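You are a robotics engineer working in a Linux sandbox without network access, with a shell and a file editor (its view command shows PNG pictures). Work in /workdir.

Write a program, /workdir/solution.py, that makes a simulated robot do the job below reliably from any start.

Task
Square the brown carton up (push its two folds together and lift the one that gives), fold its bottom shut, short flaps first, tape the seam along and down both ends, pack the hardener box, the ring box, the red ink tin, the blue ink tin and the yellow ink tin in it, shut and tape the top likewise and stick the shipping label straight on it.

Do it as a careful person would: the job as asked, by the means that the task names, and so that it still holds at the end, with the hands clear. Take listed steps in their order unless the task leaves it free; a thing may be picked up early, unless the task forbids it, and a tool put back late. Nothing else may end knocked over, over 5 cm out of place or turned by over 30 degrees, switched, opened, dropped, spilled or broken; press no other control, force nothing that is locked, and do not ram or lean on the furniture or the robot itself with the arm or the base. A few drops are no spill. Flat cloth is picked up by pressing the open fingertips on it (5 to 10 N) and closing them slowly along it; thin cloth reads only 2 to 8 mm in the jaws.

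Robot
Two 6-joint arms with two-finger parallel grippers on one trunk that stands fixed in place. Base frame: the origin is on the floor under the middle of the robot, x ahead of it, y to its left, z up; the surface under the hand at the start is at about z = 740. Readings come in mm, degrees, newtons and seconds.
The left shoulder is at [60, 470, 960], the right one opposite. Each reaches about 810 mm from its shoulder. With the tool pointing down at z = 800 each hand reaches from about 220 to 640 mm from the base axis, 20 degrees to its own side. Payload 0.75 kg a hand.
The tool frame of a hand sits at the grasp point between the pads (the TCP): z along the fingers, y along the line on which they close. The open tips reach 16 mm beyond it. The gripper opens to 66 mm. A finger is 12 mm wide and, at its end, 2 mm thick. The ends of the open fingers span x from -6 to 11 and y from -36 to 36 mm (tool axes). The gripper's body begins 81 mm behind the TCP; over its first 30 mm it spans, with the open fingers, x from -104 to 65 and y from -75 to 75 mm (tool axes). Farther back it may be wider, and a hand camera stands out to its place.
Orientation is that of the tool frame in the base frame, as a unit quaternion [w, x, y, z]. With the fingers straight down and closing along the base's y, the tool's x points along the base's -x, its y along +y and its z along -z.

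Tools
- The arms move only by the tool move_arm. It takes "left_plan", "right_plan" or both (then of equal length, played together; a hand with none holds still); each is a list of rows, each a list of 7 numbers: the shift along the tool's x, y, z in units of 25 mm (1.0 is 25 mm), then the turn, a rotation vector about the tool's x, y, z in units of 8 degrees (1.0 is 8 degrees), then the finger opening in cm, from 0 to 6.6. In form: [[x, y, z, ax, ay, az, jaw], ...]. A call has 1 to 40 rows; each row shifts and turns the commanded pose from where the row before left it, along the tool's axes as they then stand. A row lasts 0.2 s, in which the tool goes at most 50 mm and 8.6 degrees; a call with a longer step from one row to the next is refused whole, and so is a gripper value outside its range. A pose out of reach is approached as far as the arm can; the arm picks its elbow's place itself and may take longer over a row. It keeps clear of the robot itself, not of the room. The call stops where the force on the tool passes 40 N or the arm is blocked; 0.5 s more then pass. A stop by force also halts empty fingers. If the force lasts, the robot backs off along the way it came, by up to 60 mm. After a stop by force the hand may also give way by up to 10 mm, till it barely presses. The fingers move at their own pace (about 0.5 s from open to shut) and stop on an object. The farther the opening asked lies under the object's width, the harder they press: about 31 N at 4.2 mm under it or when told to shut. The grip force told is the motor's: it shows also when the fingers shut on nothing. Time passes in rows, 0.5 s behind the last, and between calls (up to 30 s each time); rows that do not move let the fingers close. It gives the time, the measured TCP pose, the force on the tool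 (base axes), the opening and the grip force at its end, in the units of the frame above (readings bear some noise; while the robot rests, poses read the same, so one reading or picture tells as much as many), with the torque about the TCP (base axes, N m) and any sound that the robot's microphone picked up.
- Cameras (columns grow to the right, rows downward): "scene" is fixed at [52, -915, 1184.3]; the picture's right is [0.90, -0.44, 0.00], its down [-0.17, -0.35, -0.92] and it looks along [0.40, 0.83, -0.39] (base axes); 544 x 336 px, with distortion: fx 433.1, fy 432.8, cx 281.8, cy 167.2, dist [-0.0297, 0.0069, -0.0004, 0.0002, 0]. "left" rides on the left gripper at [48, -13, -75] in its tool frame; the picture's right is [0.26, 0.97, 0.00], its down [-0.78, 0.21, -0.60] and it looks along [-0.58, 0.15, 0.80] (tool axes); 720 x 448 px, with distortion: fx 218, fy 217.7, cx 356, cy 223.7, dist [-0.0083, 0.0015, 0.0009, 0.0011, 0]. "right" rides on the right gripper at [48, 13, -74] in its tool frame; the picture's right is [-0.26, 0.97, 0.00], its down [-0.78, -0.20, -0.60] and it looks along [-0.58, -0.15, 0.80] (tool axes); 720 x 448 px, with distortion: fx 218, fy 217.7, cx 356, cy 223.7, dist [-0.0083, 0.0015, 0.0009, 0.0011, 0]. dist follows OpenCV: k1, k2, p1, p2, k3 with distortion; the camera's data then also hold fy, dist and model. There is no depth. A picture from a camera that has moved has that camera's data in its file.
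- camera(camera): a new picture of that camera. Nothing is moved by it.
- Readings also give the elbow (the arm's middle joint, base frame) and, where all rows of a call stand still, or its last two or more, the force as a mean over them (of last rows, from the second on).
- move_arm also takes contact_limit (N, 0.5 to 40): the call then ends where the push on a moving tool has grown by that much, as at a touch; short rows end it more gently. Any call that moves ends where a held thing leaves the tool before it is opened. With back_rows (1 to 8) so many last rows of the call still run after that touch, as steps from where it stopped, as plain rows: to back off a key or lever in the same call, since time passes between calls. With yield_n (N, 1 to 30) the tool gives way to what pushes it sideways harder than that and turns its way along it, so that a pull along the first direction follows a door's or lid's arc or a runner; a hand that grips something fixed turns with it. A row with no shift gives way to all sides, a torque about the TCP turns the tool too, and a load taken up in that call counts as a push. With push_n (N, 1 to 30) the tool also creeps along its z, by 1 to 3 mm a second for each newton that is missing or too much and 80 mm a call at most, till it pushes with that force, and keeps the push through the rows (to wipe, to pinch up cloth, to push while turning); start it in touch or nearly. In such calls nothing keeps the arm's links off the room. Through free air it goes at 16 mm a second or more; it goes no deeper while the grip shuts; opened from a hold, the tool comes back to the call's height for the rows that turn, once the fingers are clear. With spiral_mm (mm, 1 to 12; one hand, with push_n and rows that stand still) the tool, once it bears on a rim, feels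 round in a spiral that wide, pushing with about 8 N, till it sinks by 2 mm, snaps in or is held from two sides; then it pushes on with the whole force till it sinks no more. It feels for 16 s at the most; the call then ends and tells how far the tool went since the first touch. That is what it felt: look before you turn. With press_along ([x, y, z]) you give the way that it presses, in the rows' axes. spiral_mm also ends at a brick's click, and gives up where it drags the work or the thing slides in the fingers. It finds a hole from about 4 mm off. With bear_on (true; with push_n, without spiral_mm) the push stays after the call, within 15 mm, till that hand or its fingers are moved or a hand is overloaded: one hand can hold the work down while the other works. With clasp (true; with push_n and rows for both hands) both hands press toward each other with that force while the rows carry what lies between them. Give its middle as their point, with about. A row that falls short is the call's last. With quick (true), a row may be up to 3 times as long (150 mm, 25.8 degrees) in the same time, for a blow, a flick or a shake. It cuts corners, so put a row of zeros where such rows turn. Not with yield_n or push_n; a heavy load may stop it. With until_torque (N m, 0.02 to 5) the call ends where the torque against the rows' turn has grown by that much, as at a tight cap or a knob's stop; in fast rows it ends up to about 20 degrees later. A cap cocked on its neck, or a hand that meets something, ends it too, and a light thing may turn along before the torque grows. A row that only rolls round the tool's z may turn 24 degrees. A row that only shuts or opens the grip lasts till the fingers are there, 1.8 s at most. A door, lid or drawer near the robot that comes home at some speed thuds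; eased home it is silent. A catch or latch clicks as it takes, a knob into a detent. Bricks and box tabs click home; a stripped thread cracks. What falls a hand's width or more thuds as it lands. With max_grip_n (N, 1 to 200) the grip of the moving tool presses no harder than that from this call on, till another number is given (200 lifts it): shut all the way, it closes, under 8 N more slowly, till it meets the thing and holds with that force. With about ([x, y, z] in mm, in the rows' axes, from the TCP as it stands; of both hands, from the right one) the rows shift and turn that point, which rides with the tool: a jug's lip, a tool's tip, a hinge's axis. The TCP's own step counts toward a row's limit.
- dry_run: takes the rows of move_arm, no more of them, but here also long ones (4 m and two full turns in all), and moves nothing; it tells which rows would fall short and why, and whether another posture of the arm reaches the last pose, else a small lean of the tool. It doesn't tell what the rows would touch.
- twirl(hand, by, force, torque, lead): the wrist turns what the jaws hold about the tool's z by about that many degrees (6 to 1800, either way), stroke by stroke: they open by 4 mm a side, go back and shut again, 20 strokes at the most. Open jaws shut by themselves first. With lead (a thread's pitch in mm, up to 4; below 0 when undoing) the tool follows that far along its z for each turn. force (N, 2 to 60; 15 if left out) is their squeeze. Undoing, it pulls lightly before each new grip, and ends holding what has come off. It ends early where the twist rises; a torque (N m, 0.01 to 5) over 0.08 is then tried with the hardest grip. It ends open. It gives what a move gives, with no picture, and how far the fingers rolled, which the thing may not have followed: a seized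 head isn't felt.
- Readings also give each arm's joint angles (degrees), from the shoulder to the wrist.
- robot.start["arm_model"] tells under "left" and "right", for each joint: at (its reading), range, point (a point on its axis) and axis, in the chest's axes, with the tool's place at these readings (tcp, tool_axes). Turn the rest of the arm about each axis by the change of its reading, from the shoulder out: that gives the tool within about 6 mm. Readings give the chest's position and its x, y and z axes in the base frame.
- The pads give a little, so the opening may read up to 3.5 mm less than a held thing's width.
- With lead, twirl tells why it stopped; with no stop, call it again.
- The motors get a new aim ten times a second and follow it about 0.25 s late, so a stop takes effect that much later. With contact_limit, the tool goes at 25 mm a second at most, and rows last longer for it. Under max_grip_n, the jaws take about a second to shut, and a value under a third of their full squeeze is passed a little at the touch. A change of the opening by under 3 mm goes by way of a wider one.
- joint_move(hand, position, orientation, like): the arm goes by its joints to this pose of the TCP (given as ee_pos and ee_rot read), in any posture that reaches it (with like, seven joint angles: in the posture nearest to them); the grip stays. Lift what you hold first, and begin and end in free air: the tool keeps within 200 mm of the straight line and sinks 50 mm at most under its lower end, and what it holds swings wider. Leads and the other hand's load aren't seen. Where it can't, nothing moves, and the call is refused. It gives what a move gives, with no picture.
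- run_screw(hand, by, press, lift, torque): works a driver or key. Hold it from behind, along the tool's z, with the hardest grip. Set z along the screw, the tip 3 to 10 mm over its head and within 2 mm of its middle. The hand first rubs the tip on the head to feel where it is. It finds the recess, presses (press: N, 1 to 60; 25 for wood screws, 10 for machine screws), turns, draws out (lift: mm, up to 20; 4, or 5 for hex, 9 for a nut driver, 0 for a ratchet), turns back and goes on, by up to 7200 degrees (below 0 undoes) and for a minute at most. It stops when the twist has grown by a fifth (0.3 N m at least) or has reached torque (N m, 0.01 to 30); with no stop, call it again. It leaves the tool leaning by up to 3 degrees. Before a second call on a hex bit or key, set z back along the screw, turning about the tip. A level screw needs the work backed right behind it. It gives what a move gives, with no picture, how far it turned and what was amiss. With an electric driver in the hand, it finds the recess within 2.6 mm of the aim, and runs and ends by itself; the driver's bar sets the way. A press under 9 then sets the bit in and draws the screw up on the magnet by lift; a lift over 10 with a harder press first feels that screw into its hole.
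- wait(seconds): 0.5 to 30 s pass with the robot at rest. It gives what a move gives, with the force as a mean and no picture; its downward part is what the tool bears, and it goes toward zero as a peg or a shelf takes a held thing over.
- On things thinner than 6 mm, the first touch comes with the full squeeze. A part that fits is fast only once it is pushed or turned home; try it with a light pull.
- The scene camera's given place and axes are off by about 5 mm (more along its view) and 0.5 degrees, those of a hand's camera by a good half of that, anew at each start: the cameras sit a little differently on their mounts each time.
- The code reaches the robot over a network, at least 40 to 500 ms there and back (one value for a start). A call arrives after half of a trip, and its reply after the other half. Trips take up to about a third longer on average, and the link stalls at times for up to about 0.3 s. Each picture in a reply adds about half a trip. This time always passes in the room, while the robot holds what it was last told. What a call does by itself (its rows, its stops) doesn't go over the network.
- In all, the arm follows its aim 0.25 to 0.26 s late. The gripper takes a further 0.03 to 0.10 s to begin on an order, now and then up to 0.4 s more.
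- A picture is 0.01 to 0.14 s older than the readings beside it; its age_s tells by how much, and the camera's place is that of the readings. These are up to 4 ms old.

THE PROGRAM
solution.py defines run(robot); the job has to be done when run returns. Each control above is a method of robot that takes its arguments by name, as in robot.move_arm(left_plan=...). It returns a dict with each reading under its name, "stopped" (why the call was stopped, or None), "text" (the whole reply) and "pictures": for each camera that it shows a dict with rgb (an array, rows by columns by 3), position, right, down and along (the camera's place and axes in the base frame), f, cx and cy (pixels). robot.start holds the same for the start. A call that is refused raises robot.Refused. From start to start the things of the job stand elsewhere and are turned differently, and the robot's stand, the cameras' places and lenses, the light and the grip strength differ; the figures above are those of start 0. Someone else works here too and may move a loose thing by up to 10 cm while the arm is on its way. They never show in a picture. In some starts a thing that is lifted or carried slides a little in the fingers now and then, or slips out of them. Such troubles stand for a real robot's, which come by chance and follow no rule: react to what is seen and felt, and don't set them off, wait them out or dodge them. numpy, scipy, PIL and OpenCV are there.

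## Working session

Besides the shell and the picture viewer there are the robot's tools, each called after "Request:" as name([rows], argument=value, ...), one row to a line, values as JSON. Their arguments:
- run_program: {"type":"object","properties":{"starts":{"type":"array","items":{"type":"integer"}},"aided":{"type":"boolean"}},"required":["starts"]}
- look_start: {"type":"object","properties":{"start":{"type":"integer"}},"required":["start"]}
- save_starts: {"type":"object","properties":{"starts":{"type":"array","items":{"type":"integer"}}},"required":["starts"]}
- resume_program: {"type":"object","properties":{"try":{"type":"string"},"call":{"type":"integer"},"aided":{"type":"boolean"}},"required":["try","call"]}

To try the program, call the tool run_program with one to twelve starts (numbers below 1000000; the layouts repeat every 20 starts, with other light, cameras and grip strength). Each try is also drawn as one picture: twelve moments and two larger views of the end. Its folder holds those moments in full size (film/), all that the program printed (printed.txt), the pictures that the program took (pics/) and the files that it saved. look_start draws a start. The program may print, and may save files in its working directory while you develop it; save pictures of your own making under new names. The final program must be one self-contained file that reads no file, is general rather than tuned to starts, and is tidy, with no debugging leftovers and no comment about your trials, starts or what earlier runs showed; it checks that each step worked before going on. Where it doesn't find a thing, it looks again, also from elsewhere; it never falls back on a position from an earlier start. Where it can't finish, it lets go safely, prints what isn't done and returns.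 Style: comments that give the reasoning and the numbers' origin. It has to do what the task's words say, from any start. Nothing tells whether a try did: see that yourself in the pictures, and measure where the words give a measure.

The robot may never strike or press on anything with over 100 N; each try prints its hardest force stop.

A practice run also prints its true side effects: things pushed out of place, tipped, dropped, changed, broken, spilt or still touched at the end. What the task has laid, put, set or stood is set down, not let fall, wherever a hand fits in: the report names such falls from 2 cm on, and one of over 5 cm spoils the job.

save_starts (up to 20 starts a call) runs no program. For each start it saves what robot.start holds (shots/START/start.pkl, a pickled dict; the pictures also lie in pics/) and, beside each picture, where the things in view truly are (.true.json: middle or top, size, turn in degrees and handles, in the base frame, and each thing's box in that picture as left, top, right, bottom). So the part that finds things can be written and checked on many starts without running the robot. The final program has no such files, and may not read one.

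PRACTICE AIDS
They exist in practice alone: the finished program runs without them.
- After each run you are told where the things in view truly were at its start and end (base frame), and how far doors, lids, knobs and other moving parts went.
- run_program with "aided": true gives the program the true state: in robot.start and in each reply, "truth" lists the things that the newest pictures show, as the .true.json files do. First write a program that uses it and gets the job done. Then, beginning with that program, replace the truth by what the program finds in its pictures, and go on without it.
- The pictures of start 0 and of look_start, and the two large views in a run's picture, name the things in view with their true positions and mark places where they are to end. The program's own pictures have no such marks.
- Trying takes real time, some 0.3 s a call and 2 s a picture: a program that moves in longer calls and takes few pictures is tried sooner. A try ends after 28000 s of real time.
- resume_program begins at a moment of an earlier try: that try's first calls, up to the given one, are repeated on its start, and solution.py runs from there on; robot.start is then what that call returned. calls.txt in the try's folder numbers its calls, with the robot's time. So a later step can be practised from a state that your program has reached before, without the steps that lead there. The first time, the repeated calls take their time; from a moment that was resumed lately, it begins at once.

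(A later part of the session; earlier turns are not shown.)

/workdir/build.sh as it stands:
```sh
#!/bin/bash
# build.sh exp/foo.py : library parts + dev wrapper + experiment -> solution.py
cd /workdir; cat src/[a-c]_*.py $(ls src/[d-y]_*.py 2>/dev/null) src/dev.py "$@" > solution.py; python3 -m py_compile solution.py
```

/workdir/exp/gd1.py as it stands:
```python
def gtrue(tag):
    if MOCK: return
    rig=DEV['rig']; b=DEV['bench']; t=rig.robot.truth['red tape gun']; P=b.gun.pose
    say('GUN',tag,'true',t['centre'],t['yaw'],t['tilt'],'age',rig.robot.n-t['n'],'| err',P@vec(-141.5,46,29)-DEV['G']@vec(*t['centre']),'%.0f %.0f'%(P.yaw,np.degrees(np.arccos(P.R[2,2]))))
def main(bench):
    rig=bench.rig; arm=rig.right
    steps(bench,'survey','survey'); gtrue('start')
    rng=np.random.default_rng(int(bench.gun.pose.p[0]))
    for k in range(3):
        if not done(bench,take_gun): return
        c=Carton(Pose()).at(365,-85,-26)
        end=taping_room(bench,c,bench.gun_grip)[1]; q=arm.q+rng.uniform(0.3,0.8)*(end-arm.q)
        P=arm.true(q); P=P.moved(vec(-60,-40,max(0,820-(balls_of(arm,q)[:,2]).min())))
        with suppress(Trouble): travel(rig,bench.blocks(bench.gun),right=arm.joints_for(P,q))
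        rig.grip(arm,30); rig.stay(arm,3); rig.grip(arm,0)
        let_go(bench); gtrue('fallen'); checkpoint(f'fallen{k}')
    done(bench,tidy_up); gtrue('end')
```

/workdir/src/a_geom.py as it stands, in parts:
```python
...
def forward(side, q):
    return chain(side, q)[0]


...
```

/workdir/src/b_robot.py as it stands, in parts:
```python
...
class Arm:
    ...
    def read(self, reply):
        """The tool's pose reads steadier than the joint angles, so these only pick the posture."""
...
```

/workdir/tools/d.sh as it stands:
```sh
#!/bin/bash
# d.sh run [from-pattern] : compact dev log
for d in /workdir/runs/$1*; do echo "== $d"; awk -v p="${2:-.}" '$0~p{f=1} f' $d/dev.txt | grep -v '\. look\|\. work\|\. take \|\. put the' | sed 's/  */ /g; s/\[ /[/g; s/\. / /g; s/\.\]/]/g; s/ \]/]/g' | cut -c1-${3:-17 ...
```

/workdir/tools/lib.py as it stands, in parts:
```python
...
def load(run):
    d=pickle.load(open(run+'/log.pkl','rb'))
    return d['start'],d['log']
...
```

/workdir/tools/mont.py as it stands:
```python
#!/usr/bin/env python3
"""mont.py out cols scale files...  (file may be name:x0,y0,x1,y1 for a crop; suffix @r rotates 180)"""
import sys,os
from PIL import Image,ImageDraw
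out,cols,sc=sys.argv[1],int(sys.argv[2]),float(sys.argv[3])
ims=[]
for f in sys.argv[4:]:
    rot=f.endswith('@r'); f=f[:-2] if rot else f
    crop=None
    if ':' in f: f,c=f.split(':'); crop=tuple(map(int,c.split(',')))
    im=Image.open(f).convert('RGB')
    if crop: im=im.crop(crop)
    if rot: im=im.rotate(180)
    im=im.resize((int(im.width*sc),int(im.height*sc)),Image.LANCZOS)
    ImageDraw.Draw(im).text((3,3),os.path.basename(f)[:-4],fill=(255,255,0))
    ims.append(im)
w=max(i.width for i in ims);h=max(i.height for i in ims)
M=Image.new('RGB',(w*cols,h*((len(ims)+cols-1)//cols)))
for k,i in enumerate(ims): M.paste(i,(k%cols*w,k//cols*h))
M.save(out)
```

Request:
run_program(starts=[10,3], aided=true)

```text
start 10: the program ran to its end; ended at 81 s after 39 calls; force stops 0; side effects: sp gun is still touched; picture: runs/068_start10/film.png
truly, at the start (base frame, mm): brown carton middle [330.0, -170.0, 742.0], turned -90.0 degrees; hardener box middle [348.0, 116.0, 756.0], turned -146.0 degrees; brown carton inside top [285.0, -170.0, 823.0], turned -90.0 degrees; ring box middle [369.0, 6.0, 752.0], turned 91.0 degrees; ink tin middle [268.0, -17.0, 760.0], turned 133.0 degrees; ink tin middle [274.0, 257.0, 760.0], turned -174.0 degrees; ink tin middle [398.0, 222.0, 760.0], turned 64.0 degrees; shipping label middle [470.0, 60.0, 815.0], turned -90.0 degrees; brown carton left wall middle [330.0, -140.0, 748.0], turned to 2.0 degrees (shut 90.0, open 0.0); brown carton left bottom flap middle [243.0, -140.0, 748.0], turned to 0.0 degrees (shut 90.0, open 0.0); brown carton left top flap middle [417.0, -140.0, 748.0], turned to 0.0 degrees (shut 90.0, open 0.0); brown carton front bottom flap middle [239.0, -170.0, 742.0], turned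 to 0.0 degrees (shut 90.0, open 0.0); brown carton front top flap middle [421.0, -170.0, 742.0], turned to 0.0 degrees (shut 90.0, open 0.0); label feeder middle [496.0, 60.0, 777.0], turned -90.0 degrees; brown carton back wall middle [330.0, -330.0, 751.0], turned to 178.0 degrees (shut 90.0, open 0.0); brown carton back bottom flap middle [239.0, -330.0, 751.0], turned to 0.0 degrees (shut 90.0, open 0.0)
truly, at the end (base frame, mm): brown carton middle [330.0, -170.0, 742.0], turned -90.0 degrees; hardener box middle [348.0, 116.0, 756.0], turned -146.0 degrees; brown carton inside top [285.0, -170.0, 823.0], turned -90.0 degrees; ring box middle [369.0, 6.0, 752.0], turned 91.0 degrees; ink tin middle [268.0, -17.0, 760.0], turned 133.0 degrees; ink tin middle [274.0, 257.0, 760.0], turned -174.0 degrees; ink tin middle [398.0, 222.0, 760.0], turned 64.0 degrees; shipping label middle [470.0, 60.0, 815.0], turned -90.0 degrees; red tape gun middle [354.0, -577.0, 878.0], turned 10.0 degrees; brown carton right wall middle [330.0, -360.0, 745.0], turned to 2.0 degrees (shut 90.0, open 0.0); brown carton back wall middle [330.0, -330.0, 751.0], turned to 178.0 degrees (shut 90.0, open 0.0); brown carton back bottom flap middle [239.0, -330.0, 751.0], turned to 0.0 degrees (shut 90.0, open 0.0); brown carton back top flap middle [421.0, -330.0, 751.0], turned to 0.0 degrees (shut 90.0, open 0.0); label feeder middle [496.0, 60.0, 777.0], turned -90.0 degrees; brown carton left bottom flap middle [243.0, -140.0, 748.0], turned to 0.0 degrees (shut 90.0, open 0.0); brown carton left wall middle [330.0, -140.0, 748.0], turned to 2.0 degrees (shut 90.0, open 0.0)
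truly, parts that move: brown carton left wall turns from 90 (shut) to 0 (open) degrees: 2 at the start, 2 to 2 on the way, 2 at the end; brown carton left bottom flap turns from 90 (shut) to 0 (open) degrees: 0 at the start, 0 to 0 on the way, 0 at the end; brown carton left top flap turns from 90 (shut) to 0 (open) degrees: 0 at the start, 0 to 0 on the way, 0 at the end; brown carton front bottom flap turns from 90 (shut) to 0 (open) degrees: 0 at the start, 0 to 0 on the way, 0 at the end; brown carton front top flap turns from 90 (shut) to 0 (open) degrees: 0 at the start, 0 to 0 on the way, 0 at the end; brown carton back wall turns from 90 (shut) to 0 (open) degrees: 178 at the start, 178 to 178 on the way, 178 at the end; brown carton back bottom flap turns from 90 (shut) to 0 (open) degrees: 0 at the start, 0 to 0 on the way, 0 at the end; brown carton back top flap turns from 90 (shut) to 0 (open) degrees: 0 at the start, 0 to 0 on the way, 0 at the end
done
Traceback (most recent call last):
  File "solution.py", line 2847, in run
  File "solution.py", line 2903, in main
  File "solution.py", line 2738, in done
  File "solution.py", line 2183, in take_gun
  File "solution.py", line 2075, in sight_gun
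AttributeError: 'Thing' object has no attribute 'but'

start 3: the program ran to its end; ended at 78 s after 38 calls; force stops 0; side effects: sp gun is still touched; picture: runs/068_start3/film.png
truly, at the start (base frame, mm): brown carton middle [388.0, -225.0, 742.0], turned -77.0 degrees; hardener box middle [424.0, 220.0, 756.0], turned 122.0 degrees; brown carton inside top [344.0, -235.0, 823.0], turned -77.0 degrees; ring box middle [447.0, -31.0, 752.0], turned -15.0 degrees; ink tin middle [331.0, -44.0, 760.0], turned -61.0 degrees; ink tin middle [311.0, 73.0, 760.0], turned -17.0 degrees; ink tin middle [397.0, 89.0, 760.0], turned -13.0 degrees; shipping label middle [556.0, 157.0, 815.0], turned -74.0 degrees; brown carton left wall middle [381.0, -196.0, 748.0], turned to 2.0 degrees (shut 90.0, open 0.0); brown carton left top flap middle [466.0, -176.0, 748.0], turned to 0.0 degrees (shut 90.0, open 0.0); brown carton front top flap middle [476.0, -204.0, 742.0], turned to 0.0 degrees (shut 90.0, open 0.0); brown carton left bottom flap middle [295.0, -216.0, 748.0], turned to 0.0 degrees (shut 90.0, open 0.0); brown carton front bottom flap middle [299.0, -246.0, 742.0], turned to 0.0 degrees (shut 90.0, open 0.0); brown carton back wall middle [424.0, -381.0, 751.0], turned to 178.0 degrees (shut 90.0, open 0.0); brown carton back top flap middle [513.0, -360.0, 751.0], turned to 0.0 degrees (shut 90.0, open 0.0); brown carton back bottom flap middle [336.0, -402.0, 751.0], turned to 0.0 degrees (shut 90.0, open 0.0)
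truly, at the end (base frame, mm): brown carton middle [388.0, -225.0, 742.0], turned -77.0 degrees; hardener box middle [424.0, 220.0, 756.0], turned 122.0 degrees; brown carton inside top [344.0, -235.0, 823.0], turned -77.0 degrees; ring box middle [447.0, -31.0, 752.0], turned -15.0 degrees; ink tin middle [331.0, -44.0, 760.0], turned -61.0 degrees; ink tin middle [311.0, 73.0, 760.0], turned -17.0 degrees; ink tin middle [397.0, 89.0, 760.0], turned -13.0 degrees; shipping label middle [556.0, 157.0, 815.0], turned -74.0 degrees; red tape gun middle [551.0, -550.0, 878.0], turned 13.0 degrees; brown carton right top flap middle [516.0, -390.0, 745.0], turned to -0.0 degrees (shut 90.0, open 0.0); brown carton back wall middle [424.0, -381.0, 751.0], turned to 178.0 degrees (shut 90.0, open 0.0); brown carton back top flap middle [513.0, -360.0, 751.0], turned to 0.0 degrees (shut 90.0, open 0.0); brown carton back bottom flap middle [336.0, -402.0, 751.0], turned to 0.0 degrees (shut 90.0, open 0.0); label feeder middle [581.0, 164.0, 777.0], turned -74.0 degrees; brown carton front top flap middle [476.0, -204.0, 742.0], turned to 0.0 degrees (shut 90.0, open 0.0); brown carton front bottom flap middle [299.0, -246.0, 742.0], turned to 0.0 degrees (shut 90.0, open 0.0)
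truly, parts that move: brown carton left wall turns from 90 (shut) to 0 (open) degrees: 2 at the start, 2 to 2 on the way, 2 at the end; brown carton left top flap turns from 90 (shut) to 0 (open) degrees: 0 at the start, 0 to 0 on the way, 0 at the end; brown carton front top flap turns from 90 (shut) to 0 (open) degrees: 0 at the start, 0 to 0 on the way, 0 at the end; brown carton left bottom flap turns from 90 (shut) to 0 (open) degrees: 0 at the start, 0 to 0 on the way, 0 at the end; brown carton front bottom flap turns from 90 (shut) to 0 (open) degrees: 0 at the start, 0 to 0 on the way, 0 at the end; brown carton back wall turns from 90 (shut) to 0 (open) degrees: 178 at the start, 178 to 178 on the way, 178 at the end; brown carton back top flap turns from 90 (shut) to 0 (open) degrees: 0 at the start, 0 to 0 on the way, 0 at the end; brown carton back bottom flap turns from 90 (shut) to 0 (open) degrees: 0 at the start, 0 to 0 on the way, 0 at the end
done
Traceback (most recent call last):
  File "solution.py", line 2847, in run
  File "solution.py", line 2903, in main
  File "solution.py", line 2738, in done
  File "solution.py", line 2183, in take_gun
  File "solution.py", line 2075, in sight_gun
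AttributeError: 'Thing' object has no attribute 'but'
```

```bash
cd /workdir; sed -i '1i Thing.but=lambda s,**k:s' exp/gd1.py; ./build.sh exp/gd1.py
```

```text
(no output)
```

Request:
run_program(starts=[10,3], aided=true)

```text
start 10: the program ran to its end; ended at 613 s after 252 calls; force stops 3, the hardest at 57 N; side effects: none; picture: runs/069_start10/film.png
truly, at the start (base frame, mm): brown carton middle [330.0, -170.0, 742.0], turned -90.0 degrees; hardener box middle [348.0, 116.0, 756.0], turned -146.0 degrees; brown carton inside top [285.0, -170.0, 823.0], turned -90.0 degrees; ring box middle [369.0, 6.0, 752.0], turned 91.0 degrees; ink tin middle [268.0, -17.0, 760.0], turned 133.0 degrees; ink tin middle [274.0, 257.0, 760.0], turned -174.0 degrees; ink tin middle [398.0, 222.0, 760.0], turned 64.0 degrees; shipping label middle [470.0, 60.0, 815.0], turned -90.0 degrees; brown carton left wall middle [330.0, -140.0, 748.0], turned to 2.0 degrees (shut 90.0, open 0.0); brown carton left bottom flap middle [243.0, -140.0, 748.0], turned to 0.0 degrees (shut 90.0, open 0.0); brown carton left top flap middle [417.0, -140.0, 748.0], turned to 0.0 degrees (shut 90.0, open 0.0); brown carton front bottom flap middle [239.0, -170.0, 742.0], turned to 0.0 degrees (shut 90.0, open 0.0); brown carton front top flap middle [421.0, -170.0, 742.0], turned to 0.0 degrees (shut 90.0, open 0.0); label feeder middle [496.0, 60.0, 777.0], turned -90.0 degrees; brown carton back wall middle [330.0, -330.0, 751.0], turned to 178.0 degrees (shut 90.0, open 0.0); brown carton back bottom flap middle [239.0, -330.0, 751.0], turned to 0.0 degrees (shut 90.0, open 0.0)
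truly, at the end (base frame, mm): brown carton middle [327.0, -169.0, 742.0], turned -91.0 degrees; hardener box middle [348.0, 116.0, 756.0], turned -146.0 degrees; brown carton inside top [283.0, -168.0, 823.0], turned -91.0 degrees; ring box middle [369.0, 6.0, 752.0], turned 91.0 degrees; ink tin middle [268.0, -17.0, 760.0], turned 133.0 degrees; ink tin middle [274.0, 257.0, 760.0], turned -174.0 degrees; ink tin middle [398.0, 222.0, 760.0], turned 64.0 degrees; shipping label middle [470.0, 60.0, 815.0], turned -90.0 degrees; red tape gun middle [406.0, -546.0, 769.0], turned 5.0 degrees; brown carton right wall middle [325.0, -359.0, 745.0], turned to 2.0 degrees (shut 90.0, open 0.0); brown carton right top flap middle [413.0, -360.0, 745.0], turned to 0.3 degrees (shut 90.0, open 0.0); brown carton back wall middle [325.0, -328.0, 751.0], turned to 178.0 degrees (shut 90.0, open 0.0); brown carton back top flap middle [417.0, -330.0, 751.0], turned to 0.1 degrees (shut 90.0, open 0.0); brown carton back bottom flap middle [234.0, -327.0, 751.0], turned to 0.1 degrees (shut 90.0, open 0.0); label feeder middle [496.0, 60.0, 777.0], turned -90.0 degrees; brown carton front top flap middle [419.0, -170.0, 742.0], turned to 0.3 degrees (shut 90.0, open 0.0)
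truly, parts that move: brown carton left wall turns from 90 (shut) to 0 (open) degrees: 2 at the start, 2 to 2 on the way, 2 at the end; brown carton left bottom flap turns from 90 (shut) to 0 (open) degrees: 0 at the start, 0 to 0 on the way, 0 at the end; brown carton left top flap turns from 90 (shut) to 0 (open) degrees: 0 at the start, 0 to 0 on the way, 0 at the end; brown carton front bottom flap turns from 90 (shut) to 0 (open) degrees: 0 at the start, 0 to 0.3 on the way, 0.3 at the end; brown carton front top flap turns from 90 (shut) to 0 (open) degrees: 0 at the start, 0 to 0.3 on the way, 0.3 at the end; brown carton back wall turns from 90 (shut) to 0 (open) degrees: 178 at the start, 178 to 178 on the way, 178 at the end; brown carton back bottom flap turns from 90 (shut) to 0 (open) degrees: 0 at the start, 0 to 0.1 on the way, 0.1 at the end; brown carton back top flap turns from 90 (shut) to 0 (open) degrees: 0 at the start, 0 to 0.1 on the way, 0.1 at the end
done
Trouble: an arm was stopped on its way (stopped in row 10 (right hand): the force on the tool passed its limit at 40 N (the readings are from after the stop); the commanded pose is now the measured one).
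Trouble: the tape gun slipped out of the hand.
Trouble: an arm was stopped on its way (stopped in row 20 (right hand): the arm was blocked; the commanded pose is now the measured one).

start 3: the program ran to its end; ended at 220 s after 101 calls; force stops 0; side effects: sp gun is still touched; picture: runs/069_start3/film.png
truly, at the start (base frame, mm): brown carton middle [388.0, -225.0, 742.0], turned -77.0 degrees; hardener box middle [424.0, 220.0, 756.0], turned 122.0 degrees; brown carton inside top [344.0, -235.0, 823.0], turned -77.0 degrees; ring box middle [447.0, -31.0, 752.0], turned -15.0 degrees; ink tin middle [331.0, -44.0, 760.0], turned -61.0 degrees; ink tin middle [311.0, 73.0, 760.0], turned -17.0 degrees; ink tin middle [397.0, 89.0, 760.0], turned -13.0 degrees; shipping label middle [556.0, 157.0, 815.0], turned -74.0 degrees; brown carton left wall middle [381.0, -196.0, 748.0], turned to 2.0 degrees (shut 90.0, open 0.0); brown carton left top flap middle [466.0, -176.0, 748.0], turned to 0.0 degrees (shut 90.0, open 0.0); brown carton front top flap middle [476.0, -204.0, 742.0], turned to 0.0 degrees (shut 90.0, open 0.0); brown carton left bottom flap middle [295.0, -216.0, 748.0], turned to 0.0 degrees (shut 90.0, open 0.0); brown carton front bottom flap middle [299.0, -246.0, 742.0], turned to 0.0 degrees (shut 90.0, open 0.0); brown carton back wall middle [424.0, -381.0, 751.0], turned to 178.0 degrees (shut 90.0, open 0.0); brown carton back top flap middle [513.0, -360.0, 751.0], turned to 0.0 degrees (shut 90.0, open 0.0); brown carton back bottom flap middle [336.0, -402.0, 751.0], turned to 0.0 degrees (shut 90.0, open 0.0)
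truly, at the end (base frame, mm): brown carton middle [359.0, -205.0, 742.0], turned -43.0 degrees; hardener box middle [424.0, 220.0, 756.0], turned 122.0 degrees; brown carton inside top [328.0, -238.0, 824.0], turned -43.0 degrees; ring box middle [446.0, -30.0, 752.0], turned -16.0 degrees; ink tin middle [329.0, -42.0, 760.0], turned -60.0 degrees; ink tin middle [311.0, 73.0, 760.0], turned -17.0 degrees; ink tin middle [397.0, 89.0, 760.0], turned -13.0 degrees; shipping label middle [556.0, 157.0, 815.0], turned -74.0 degrees; red tape gun middle [527.0, -597.0, 967.0], turned 162.0 degrees; brown carton back bottom flap middle [413.0, -381.0, 751.0], turned to 0.4 degrees (shut 90.0, open 0.0); label feeder middle [581.0, 164.0, 777.0], turned -74.0 degrees; brown carton back wall middle [475.0, -314.0, 751.0], turned to 178.0 degrees (shut 90.0, open 0.0); brown carton left top flap middle [396.0, -121.0, 749.0], turned to 0.2 degrees (shut 90.0, open 0.0)
truly, parts that move: brown carton left wall turns from 90 (shut) to 0 (open) degrees: 2 at the start, 2 to 2 on the way, 2 at the end; brown carton left top flap turns from 90 (shut) to 0 (open) degrees: 0 at the start, 0 to 0.2 on the way, 0.2 at the end; brown carton front top flap turns from 90 (shut) to 0 (open) degrees: 0 at the start, 0 to 0.1 on the way, 0.1 at the end; brown carton left bottom flap turns from 90 (shut) to 0 (open) degrees: 0 at the start, 0 to 0.1 on the way, 0.1 at the end; brown carton front bottom flap turns from 90 (shut) to 0 (open) degrees: 0 at the start, 0 to 0.2 on the way, 0.2 at the end; brown carton back wall turns from 90 (shut) to 0 (open) degrees: 178 at the start, 178 to 178 on the way, 178 at the end; brown carton back top flap turns from 90 (shut) to 0 (open) degrees: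 0 at the start, -0.2 to 0.4 on the way, -0.2 at the end; brown carton back bottom flap turns from 90 (shut) to 0 (open) degrees: 0 at the start, 0 to 0.4 on the way, 0.4 at the end
done
Trouble: the right arm does not reach [ 516. -608. 1069.] ([ -17.   28.   49.    1.  106. -175.]).
Trouble: an arm has no room where it should go.
Trouble: an arm has no room where it should go.
Trouble: an arm has no room where it should go.
```

```bash
cd /workdir; tools/d.sh 069 'CHECKPOINT survey' 150 | grep -v 'gun options'
```

```text
== /workdir/runs/069_start10
[26 60s] CHECKPOINT survey wall=54
[26 60s] GUN start true [359.0, -576.0, 769.0] 10.00 0 age 1 | err [-0.3 -0.5 0] 11 0
[29 65s]  tape gun 0.81 [1.2 -1.9 0]
[39 79s]  gun in hand 0.92 [-205.8 32.8 19.5] 49.13 [144 32 147.6] [0 0 0]
[49 96s]  find 0.23 P[432 -567 984]z[-0.85, -0.18, -0.49]y135
[51 105s]  find 0.51 P[409 -440 748]z[0.9, 0.43, -0.1]y115
[53 114s]  find 0.54 P[409 -440 747]z[0.9, 0.42, -0.12]y115
[53 114s] GUN fallen true [508.0, -562.0, 789.0] 111.00 90 age 2 | err [-7.3 3.2 -10.9] 115 97
[54 121s] CHECKPOINT fallen0 wall=103
[54 121s]  pick the tape gun up 14.00 -10 1 [-16 40 71 -9 71 52]
[57 125s]  tape gun 0.48 [10.1 -3.3 0]
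[57 125s]  lay the tape gun down 4.75 P[514 -674 740]z[0.0, 0.0, 1.0]y-20 [-5 8 88 -39 95 -165]
[71 175s]  find 0.58 P[212 -441 787]z[-0.66, -0.73, -0.19]y139
[71 175s]  pick the tape gun up 15.00 0 1 [-34 23 114 15 51 -3]
[72 183s] stopped: stopped in row 10 (right hand): the force on the tool passed its limit at 40 N (the readings are from after the stop); the commande
[72 183s] TROUBLE line done take_gun right_gun travel follow <run_path>.Trouble: an arm was stopped on its way (stopped in row 10 (right hand): the fo
[74 185s]  pick the tape gun up 15.00 0 1 [-34 23 114 15 51 -3]
[77 186s]  tape gun 0.43 [-7.8 14.3 0]
[77 186s]  lay the tape gun down 14.82 P[542 -573 740]z[0.0, 0.0, 1.0]y5 [4 1 96 -40 84 4]
[78 188s] stopped: stopped in row 2 (right hand): the force on the tool passed its limit at 57 N (the readings are from after the stop); the commanded
[80 195s] TROUBLE line done take_gun right_gun <run_path>.Slipped: the tape gun slipped out of the hand
[86 211s] gun down: L err[-0.4 0.4 0.4] F[-0 -2 -1] w66 R err[-2.6 -2.1 -1.8] F[-1 1 1] w20 | C[328 -248 746] y-89.6 W 2?/2? B 0? 0? 0? 0? T 0? 0? 0? 
[90 215s]  tape gun 0.02 [2.5 -3.3 0]
[93 222s]  find 0.62 P[534 -722 813]z[0.05, -0.1, -0.99]y-49
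[93 222s]  pick the tape gun up 15.00 0 1 [-14 3 132 -7 41 -140]
[96 232s]  tape gun 0.79 [-1.8 1.6 0]
[96 232s]  lay the tape gun down 16.10 P[542 -573 740]z[0.0, 0.0, 1.0]y5 [-12 4 84 0 92 -17]
[108 271s]  find 0.79 P[543 -570 740]z[0.0, 0.0, 1.0]y6
[111 278s]  tape gun 0.79 [0.4 -2.6 0]
[118 289s]  gun in hand 0.92 [-207 33.2 17.7] 48.40 [148 34.4 145] [0 0 0]
[128 307s]  find 0.29 P[397 -432 959]z[-0.36, 0.49, -0.79]y121
[130 315s]  find 0.53 P[594 -354 894]z[-0.99, 0.13, -0.02]y83
[132 324s]  find 0.72 P[607 -353 884]z[-0.99, 0.15, 0.02]y81
[132 324s] GUN fallen true [559.0, -467.0, 789.0] 82.00 90 age 2 | err [-0.6 1.1 3.9] 81 89
[133 332s] CHECKPOINT fallen1 wall=251
[133 332s]  pick the tape gun up 15.00 0 1 [-22 39 74 20 74 70]
[136 336s]  tape gun 0.61 [-5.5 0.4 0]
[136 336s]  lay the tape gun down 14.82 P[542 -573 740]z[0.0, 0.0, 1.0]y5 [4 1 96 -40 84 4]
[144 368s] stopped: stopped in row 9 (right hand): the held thing left the tool; the commanded pose is now the measured one
[150 378s]  find 0.77 P[402 -857 739]z[-0.0, -0.02, 1.0]y-71
[153 387s]  tape gun 0.65 [-0.8 -2.7 0]
[163 401s]  gun in hand 0.81 [-211.2 32.2 23.9] 50.00 [143 37.3 154.4] [0 0 0]
[173 416s]  find 0.15 P[611 -380 740]z[0.0, 0.0, 1.0]y-2
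[175 425s]  find 0.23 P[281 -155 834]z[-0.03, 0.07, -1.0]y136
[177 434s]  find 0.67 P[519 -498 885]z[0.96, 0.27, 0.03]y-75
[177 434s] GUN fallen true [521.0, -383.0, 789.0] -75.00 90 age 0 | err [-1.8 4.5 4.7] -75 88
[178 442s] CHECKPOINT fallen2 wall=335
[178 442s]  pick the tape gun up 10.38 0 -1 [35 34 82 -21 70 118]
[181 444s]  tape gun 0.58 [1 1.5 0]
[181 444s]  lay the tape gun down 4.75 P[514 -674 740]z[0.0, 0.0, 1.0]y-20 [-5 8 88 -39 95 -165]
[189 482s] stopped: stopped in row 13 (right hand): the held thing left the tool; the commanded pose is now the measured one
[195 494s]  find 0.93 P[90 -701 737]z[-0.03, -0.01, 1.0]y-151
[198 503s]  tape gun 0.76 [1.6 -2.1 0]
[205 513s]  gun in hand 0.80 [-205.1 32.6 23.4] 48.77 [141.5 36 148] [0 0 0]
[206 519s] stopped: stopped in row 20 (right hand): the arm was blocked; the commanded pose is now the measured one
[206 519s] TROUBLE line done tidy_up put_gun_back travel follow <run_path>.Trouble: an arm was stopped on its way (stopped in row 20 (right hand): the
[212 525s]  find 0.42 P[393 -867 684]z[-0.78, 0.17, -0.61]y-77
[214 532s]  find 0.81 P[301 -922 805]z[-0.02, -0.05, -1.0]y-107
[214 532s]  pick the tape gun up 15.00 0 1 [-35 11 118 -4 50 -104]
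[217 541s]  tape gun 0.89 [-3.4 2.8 0]
[217 541s]  lay the tape gun down 16.10 P[542 -573 740]z[0.0, 0.0, 1.0]y5 [-12 4 84 0 92 -17]
[230 578s]  find 0.81 P[549 -573 740]z[0.0, 0.0, 1.0]y5
[233 586s]  tape gun 0.79 [0.9 -1.6 0]
[243 599s]  gun in hand 0.83 [-205.4 32.9 35.5] 60.42 [97.7 34.3 180.4] [0 0 0]
[248 608s] stopped: stopped in row 10 (right hand): the force on the tool passed its limit at 40 N (the readings are from after the stop); the command
[248 608s] gun down: L err[0 0 0] F[1 1 -1] w66 R err[0 0 0] F[1 -0 -1] w22 | C[325 -247 746] y-90.6 W 2?/2? B 0? 0? 0? 0? T 0? 0? 0? 0?
[252 612s]  tape gun 0.79 [6.9 -5.9 0]
[252 612s] GUN end true [406.0, -546.0, 769.0] 5.00 0 age 0 | err [-0.5 -2 0] 6 0
== /workdir/runs/069_start3
[26 59s] CHECKPOINT survey wall=53
[26 59s] GUN start true [551.0, -550.0, 769.0] 13.00 0 age 1 | err [-1.6 -1.2 0] 14 0
[29 64s]  tape gun 0.70 [2.4 -0.3 0]
[38 77s]  gun in hand 0.84 [-204.6 33.1 19.9] 51.70 [136.4 30 153.5] [0 0 0]
[48 94s]  find 0.76 P[624 -466 885]z[-0.87, 0.5, 0.01]y60
[48 94s] GUN fallen true [536.0, -555.0, 789.0] 61.00 90 age 0 | err [-1 0.1 3.8] 60 89
[49 99s] CHECKPOINT fallen0 wall=82
[49 99s]  pick the tape gun up 15.00 0 1 [-34 30 90 23 64 75]
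[52 105s]  tape gun 0.67 [0.3 1 0]
[52 105s]  lay the tape gun down -0.00 P[614 -674 740]z[0.0, 0.0, 1.0]y-20 [-4 30 53 -40 105 8]
[60 138s] stopped: stopped in row 15 (right hand): the held thing left the tool; the commanded pose is now the measured one
[65 145s]  find 0.11 P[381 -591 845]z[0.01, -0.36, -0.93]y83
[67 154s]  find 0.91 P[181 -633 748]z[0.03, -0.01, 1.0]y-162
[70 165s]  tape gun 0.62 [-1 4.1 0]
[79 177s]  gun in hand 0.60 [-205.4 31.4 26.3] 43.92 [150.1 42.1 137.5] [0 0 0]
[89 191s]  find 0.56 P[313 -522 740]z[0.0, 0.0, 1.0]y-147
[89 191s] GUN fallen true [451.0, -490.0, 777.0] -146.00 10 age 0 | err [1.6 4.1 -8] -147 0
[90 193s] CHECKPOINT fallen1 wall=148
[90 193s]  pick the tape gun up 10.20 0 1 [6 31 84 0 65 -27]
[93 197s]  tape gun 0.62 [-3.7 -1.8 0]
[93 197s]  lay the tape gun down -3.47 P[614 -674 740]z[0.0, 0.0, 1.0]y-20 [-16 26 51 0 102 -176]
[97 216s] TROUBLE line done take_gun right_gun move <run_path>.Trouble: the right arm does not reach [516 -608 1069] ([-17 28 49 1 106 -175])
[98 217s] TROUBLE line done take_gun travel route <run_path>.Trouble: an arm has no room where it should go
[99 218s] TROUBLE line done take_gun travel route <run_path>.Trouble: an arm has no room where it should go
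[100 219s] TROUBLE line done take_gun travel route <run_path>.Trouble: an arm has no room where it should go
```

```bash
cd /workdir; cat > tools/calls.py <<'E'
exec(open('/workdir/tools/lib.py').read())
run,side=sys.argv[1:3]; st,L=load('/workdir/runs/'+run)
for rg in sys.argv[3:]:
    a,b=map(int,rg.split('-'))
    for e in L:
        r=e['reply']
        if a<=e['n']<=b and side+'_joint angles' in r:
            q=np.delete(r[side+'_joint angles'],2); P=forward(side,q)
            print(e['n'],len(e['kw'].get(side+'_plan',[])),P.p.round(),P.R[:,2].round(2).tolist(),q.round(),'w',r[side+'_width'],'F',np.round(r[side+'_wrist_force']),(r['stopped'] or '')[:20])
E
python3 tools/calls.py 069_start10 right 203-207 234-250; R=runs/069_start10; python3 tools/mont.py tmp/m.png 3 0.6 $R/c198_scene.png $R/c205_right.png $R/c210_scene.png $R/c232_right.png $R/c243_right.png $R/c252_scene.png
```

```text
203 8 [ 288. -642.  846.] [-0.5, -0.33, -0.8] [-18.  17. 121. -30.  70. -31.] w 21.8 F [ 0. -0. -7.] 
204 2 [ 287. -643.  886.] [-0.51, -0.33, -0.79] [-18.  12. 119. -29.  76. -34.] w 21.8 F [-1.  1. -7.] 
206 40 [ 267. -593.  972.] [-0.5, 0.07, -0.86] [-24.  -0. 113.  -8.  96.   8.] w 43.4 F [-2. -7. -1.] stopped in row 20 (r
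207 0 [ 267. -594.  971.] [-0.5, 0.06, -0.86] [-24.   0. 113.  -8.  96.   8.] w 42.4 F [-0. -8. -2.] 
234 5 [ 349. -559.  798.] [0.43, 0.03, -0.9] [-25.   7. 148.  80.  12.  72.] w 49.9 F [-3.  1.  1.] 
235 2 [ 345. -556.  796.] [0.43, 0.04, -0.9] [-25.   7. 148.  81.  12.  69.] w 49.9 F [1. 0. 0.] 
236 2 [ 343. -557.  795.] [0.42, 0.04, -0.91] [-25.   7. 149.  81.  12.  69.] w 49.9 F [1. 0. 1.] 
237 3 [ 342. -554.  760.] [0.42, 0.05, -0.91] [-26.  16. 149. 117.  15.  32.] w 49.9 F [-1.  2.  2.] 
238 2 [ 343. -556.  760.] [0.43, 0.04, -0.9] [-26.  17. 149. 119.  15.  31.] w 49.9 F [-2.  1.  2.] 
239 2 [ 344. -558.  760.] [0.42, 0.04, -0.9] [-26.  17. 148. 116.  15.  32.] w 49.9 F [-0.  1. -0.] 
240 1 [ 344. -558.  760.] [0.42, 0.04, -0.9] [-26.  17. 148. 116.  15.  32.] w 21.8 F [-1.  1.  0.] 
241 8 [ 340. -559.  841.] [0.59, 0.04, -0.81] [-31.  -3. 154.  94.  20.  53.] w 21.4 F [ 3. -1. -5.] 
242 2 [ 339. -563.  878.] [0.58, 0.03, -0.81] [-31. -13. 151.  61.  22.  88.] w 21.8 F [-0.  2. -6.] 
244 1 [ 332. -563.  874.] [0.58, 0.04, -0.81] [-33. -13. 152.  64.  23.  83.] w 21.8 F [ 1. -0. -2.] 
245 2 [ 331. -562.  871.] [0.58, 0.06, -0.81] [-34. -12. 153.  66.  24.  80.] w 21.8 F [-2.  2. -3.] 
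246 2 [ 335. -561.  874.] [0.59, 0.07, -0.81] [-34. -12. 152.  67.  25.  79.] w 21.8 F [-2.  2. -4.] 
247 7 [ 340. -560.  824.] [0.62, 0.06, -0.78] [-33.   2. 155. 110.  25.  33.] w 21.8 F [-1. -1.  1.] 
248 10 [ 346. -566.  776.] [0.26, 0.02, -0.97] [-23.  13. 141.  30.  14. 121.] w 21.8 F [ 1. -0. -1.] stopped in row 10 (r
249 1 [ 343. -573.  777.] [0.25, 0.03, -0.97] [-25.  13. 141.  29.  16. 118.] w 49.6 F [-2.  2.  1.] 
250 7 [ 336. -567.  854.] [0.61, 0.08, -0.79] [-36.  -6. 153.  83.  25.  58.] w 49.6 F [ 4. -2. -1.] 
```

View /workdir/tmp/m.png

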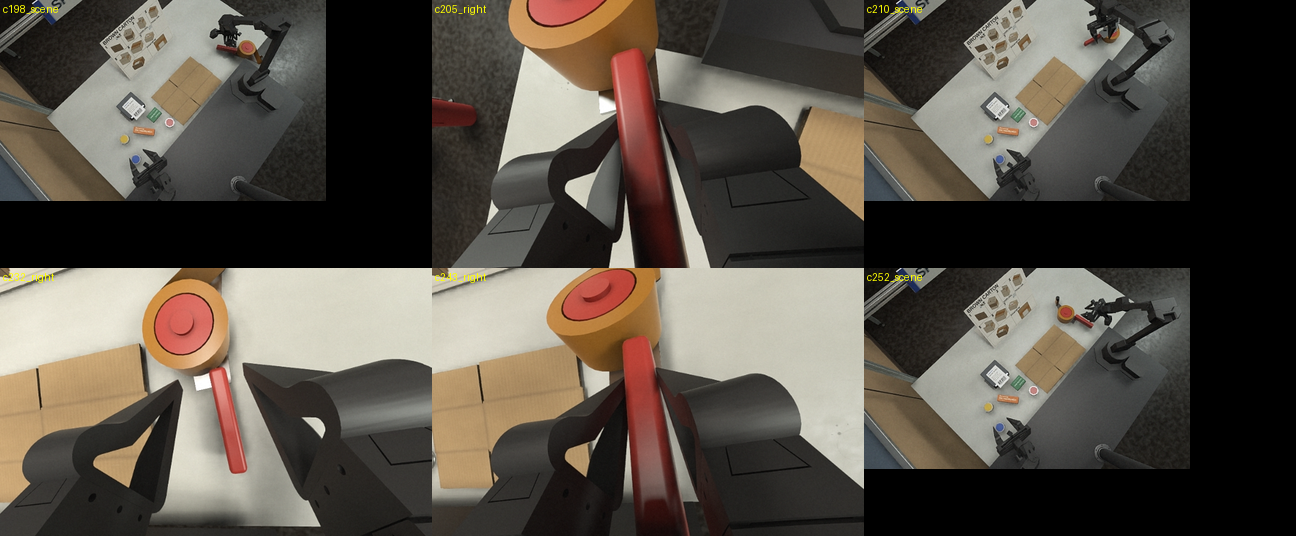

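```bash
cd /workdir && wc -l src/*.py && cat src/m_gun.py
```

```text
   175 src/a_geom.py
   275 src/b_robot.py
   122 src/c_view.py
   223 src/d_room.py
   140 src/dev.py
    77 src/e_carton.py
   183 src/f_fit.py
   154 src/g_things.py
   244 src/h_survey.py
   180 src/i_items.py
   157 src/j_square.py
   126 src/k_turn.py
   115 src/l_flaps.py
   173 src/m_gun.py
   159 src/m_tape.py
   140 src/n_pack.py
   153 src/o_label.py
    97 src/p_job.py
  2893 total


# ----------------------------------------------------------------------------------------------
# Handling the tape gun, with the right hand
# ----------------------------------------------------------------------------------------------

ROLLER, ROLLER_RADIUS = vec(0, 0, 31), 12.0
GUN_WEIGHT = vec(-120, 45, 29)              # where its 4 N act
TAIL = vec(-240, 34, 29)                    # held here, it swings freely between the fingers
# The tool in the gun's frame, taken as flat as the table allows. Lifted, the gun then swings in
# the jaws by up to 20 degrees, at which its handle bears on the hand.
GUN_TAKEN = Pose((-203, 33.5, 22), axes(X * sin(38) - Z * cos(38), X))
GUN_SWUNG = [GUN_TAKEN.turned(rot_y(-swing), GUN_TAKEN @ (12 * Z)) for swing in (2, 11, 20)]
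GUN_BALLS = np.array([(0, 0, 15, 14), (0, 0, 43, 14), (-35, 15, 19, 25), (-105.5, 59, 29, 60)]
                     + [(x, 34, 29, 20) for x in (-185, -215, -245, -278)], float)


def gun_balls(grip):
    return np.column_stack([grip.inv() @ GUN_BALLS[:, :3], GUN_BALLS[:, 3]])


def holds_gun(arm):
    return 15 < arm.width < 34


def sight_gun(bench, cameras=(), guesses=None):
    """Find where the gun sits in the jaws and, with other cameras, where the loaded hand is."""
    rig, arm, options = bench.rig, bench.rig.right, []
    if not holds_gun(arm):
        raise Slipped(bench.gun)
    own, others = rig.look("right"), [rig.look(camera) for camera in cameras]
    own.free[:] = 1
    for guess in guesses or [bench.gun_grip]:
        def in_hand(numbers):
            return Pose(numbers[:3], from_rotvec(numbers[3:6])) @ guess.inv()

        def parts(numbers):
            read = own.tool @ in_hand(numbers)
            true = read.moved(numbers[6:])
            return [([own], "red", [read @ HUB, read @ HANDLE_FRONT]), (others[:1], "red", [true @ HUB, true @ HANDLE]),
                    (others[1:], "red", [true @ HANDLE]), (others[1:], "tape", [true @ ROLL])]

        numbers, agreement = fit(parts, np.r_[np.zeros(6), bench.gun_shift], [8, 2, 8, 3, 6, 3, 5, 5, 5],
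                                 bench.carton.but(upper=[90] * 4).blocks, reaches=(14, 9, 5, 3))
        options.append((agreement, in_hand(numbers).inv(), numbers[6:]))
    agreement, grip, shift = roomiest(options)
    note("gun in hand", (agreement, grip.p, atan2(grip.R[0, 2], -grip.R[2, 2]), grip.inv() @ ROLLER, shift))
    if agreement < 0.5 and not guesses:
        return sight_gun(bench, cameras, GUN_SWUNG)
    bench.gun_grip, bench.gun_shift, arm.held = grip, shift, gun_balls(grip)
    arm.touch_point, arm.load_point = grip.inv() @ ROLLER, grip.inv() @ GUN_WEIGHT


def gun_grasp(bench, pose):
    """The room to take the gun where it lies, and the tool there: steeper near the robot's stand."""
    if pose.R[2, 2] < 0.99 or pose.p[2] > TABLE + 10:
        return -np.inf, None
    options, above = [], (pose @ GUN_TAKEN).moved(90 * Z)
    for steeper in range(0, 40, 6):
        grasp = pose @ GUN_TAKEN.turned(rot_y(steeper), GUN_TAKEN @ (6 * Z))
        room = ease(bench.rig.right, [above, above.toward(grasp, 0.5), grasp], bench.blocks(bench.gun), 50,
                    near=inverse("right", above))[0]
        options.append((min(room, 12) - steeper / 10, grasp))
    return roomiest(options)


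def on_tail(gun, lean, way):
    """The jaws across the handle's tail, from whichever side is up, leaning away from the head."""
    along, up = gun.R[:, 0], max([*gun.R.T[1:], *-gun.R.T[1:]], key=lambda axis: axis[2])
    return touching(gun @ TAIL, axes(along * sin(lean) - up * cos(lean), way * along), PAD)


def laying_gun(gun, grasp):
    """The tool, with a grasp on the tail, as the hanging gun is swung head first toward its place
    and then goes down round its roller."""
    way = np.sign((gun.inv() @ on_tail(gun, 0, 1)).R[:, 1] @ grasp.R[:, 1])
    return [on_tail(gun, lean, way).moved(ahead * gun.R[:, 0] + up * Z) for lean, ahead, up in
            ((0, 130, 290), (25, 160, 280), (50, 190, 270), (50, 190, 230), (45, 120, 200), (35, 60, 150), (22, 20, 85), (10, 0, 0))]


def right_gun(bench):
    """Lift a gun that cannot be taken as it lies by its tail, so that it hangs, and lay it down on
    its side plate. One that stood on edge is let go at a slant, past its point of tipping."""
    rig, arm, gun, blocks, options = bench.rig, bench.rig.right, bench.gun, bench.blocks(bench.gun), []
    lift = 290 * Z + 60 * heading(homeward(arm, gun.pose @ TAIL))
    for lean, way in product(range(-20, 41, 10), (1, -1)):
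        grasp = on_tail(gun.pose, lean, way)
        room, q = ease(arm, [grasp.ahead(-80), grasp, *(grasp.moved(part * lift) for part in (0.3, 0.65, 1))], blocks)
        options.append((min(room, 15) - abs(lean) / 10, lean, way, q))
    lean, way, q = best(options, "pick the tape gun up", -5)
    arm.jaw = OPEN
    travel(rig, bench.blocks(), right=q - arm.error(q))
    if not bench.stayed(gun, [rig.look("right"), rig.look("scene")], within=20):
        return
    grasp, options = on_tail(gun.pose, lean, way), []
    grip = gun.pose.inv() @ grasp
    slant = Pose().turned(rot_x(50 * round(abs(grip.R[2, 1]))), 15 * Y)
    for place in product((300, 350, 400), (-560, -480, -400), (-20, 5, 30)):
        pose = on_table(*place) @ Pose(TAIL * (-1, -1, 0))
        room, q = ease(arm, laying_gun(pose @ slant, grip), blocks, 30)
        swept = block(pose, (-292, 70), (-30, 115), (0, 60))
        options.append((min(room, gap_of_blocks([swept], blocks), gun_grasp(bench, pose)[0] + 8), pose, q))
    pose, q = best(options, "lay the tape gun down", -5)
    rig.move(right=grasp, step=12)
    rig.settle(arm)
    rig.grip(arm, 0, max_grip_n=16)         # at half the grip it hangs within 20 degrees of plumb
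    arm.load, arm.load_point = 4.0, PAD
    rig.move(right=grasp.moved(lift), step=10)
    if not holds_gun(arm):
        raise Slipped(gun)
    arm.held = np.array([(0, 0, 140, 70), (0, 0, 220, 40)], float)
    travel(rig, blocks, right=q - arm.error(q))
    *down, last = laying_gun(pose @ slant, grip)
    rig.move(right=down, step=10)
    gun.pose, arm.load, arm.held = pose, 0.0, None
    rig.move(right=last, step=6)
    rig.grip(arm, OPEN)
    rig.move(right=last.ahead(-80), step=12)
    bench.find(gun)


def find_fallen_gun(bench):
    rig, arm = bench.rig, bench.rig.right
    bench.gun.pose = on_table(*(arm.pose @ arm.load_point)[:2], 0) @ Pose(GUN_WEIGHT * (-1, -1, 0))
    arm.load, arm.held, arm.touch_point, bench.gun_fallen = 0.0, None, TIP * Z, True
    rig.grip(arm, OPEN)
    bench.find(bench.gun)


def take_gun(bench):
    rig, arm, gun = bench.rig, bench.rig.right, bench.gun
    for _ in range(8):
        if gun_grasp(bench, gun.pose)[0] < 0:
            right_gun(bench)
            continue
        arm.jaw, before = 50, gun.pose @ GUN_WEIGHT
        travel(rig, bench.blocks(), right=(gun.pose @ GUN_TAKEN).moved(90 * Z))
        if not bench.stayed(gun, [rig.look("right"), rig.look("scene")]):
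            continue
        if not bench.gun_fallen and (not bench.gun_home or np.linalg.norm(before - bench.gun_home @ GUN_WEIGHT) > 35):
            bench.gun_home = gun.pose       # where it lay at first, or where someone has put it since
        grasp, flat = gun_grasp(bench, gun.pose)[1], gun.pose @ GUN_TAKEN
        for height in (35, 0):
            rig.move(right=grasp.moved(height * Z), step=12)
            rig.settle(arm)
        if np.linalg.norm(arm.pose.p - grasp.p) < 7:
            rig.grip(arm, 0, max_grip_n=200)
        if holds_gun(arm):
            arm.load, arm.load_point = 4.0, GUN_TAKEN.inv() @ GUN_WEIGHT
            rig.move(right=flat.moved(80 * Z), step=10, turn=3)
            rig.move(right=flat.moved(120 * Z))
            return sight_gun(bench, guesses=GUN_SWUNG)
        rig.grip(arm, OPEN)
        rig.move(right=flat.moved(120 * Z))
    raise Trouble("the tape gun could not be picked up")


def put_gun_back(bench):
    """Its head meets the table first, and it swings back in the jaws as the hand goes on down."""
    rig, arm, gun = bench.rig, bench.rig.right, bench.gun
    gun.pose = bench.gun_home
    grasp, flat = gun_grasp(bench, gun.pose)[1], gun.pose @ GUN_TAKEN
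    travel(rig, bench.blocks(gun), right=flat.moved(115 * Z))
    rig.settle(arm)
    rig.move(right=flat.moved(60 * Z), step=8)
    if not holds_gun(arm):
        raise Slipped(gun)
    arm.load, arm.held, arm.touch_point, bench.gun_fallen = 0.0, None, TIP * Z, False
    rig.move(right=[grasp.moved(10 * Z), Press(grasp, -3 * Z)], step=8, turn=3)
    tell("gun down")
    rig.grip(arm, 50)
    rig.move(right=[arm.pose.moved(35 * Z), flat.moved(90 * Z)], step=15)
    bench.stayed(gun, [rig.look("right"), rig.look("scene")])
```

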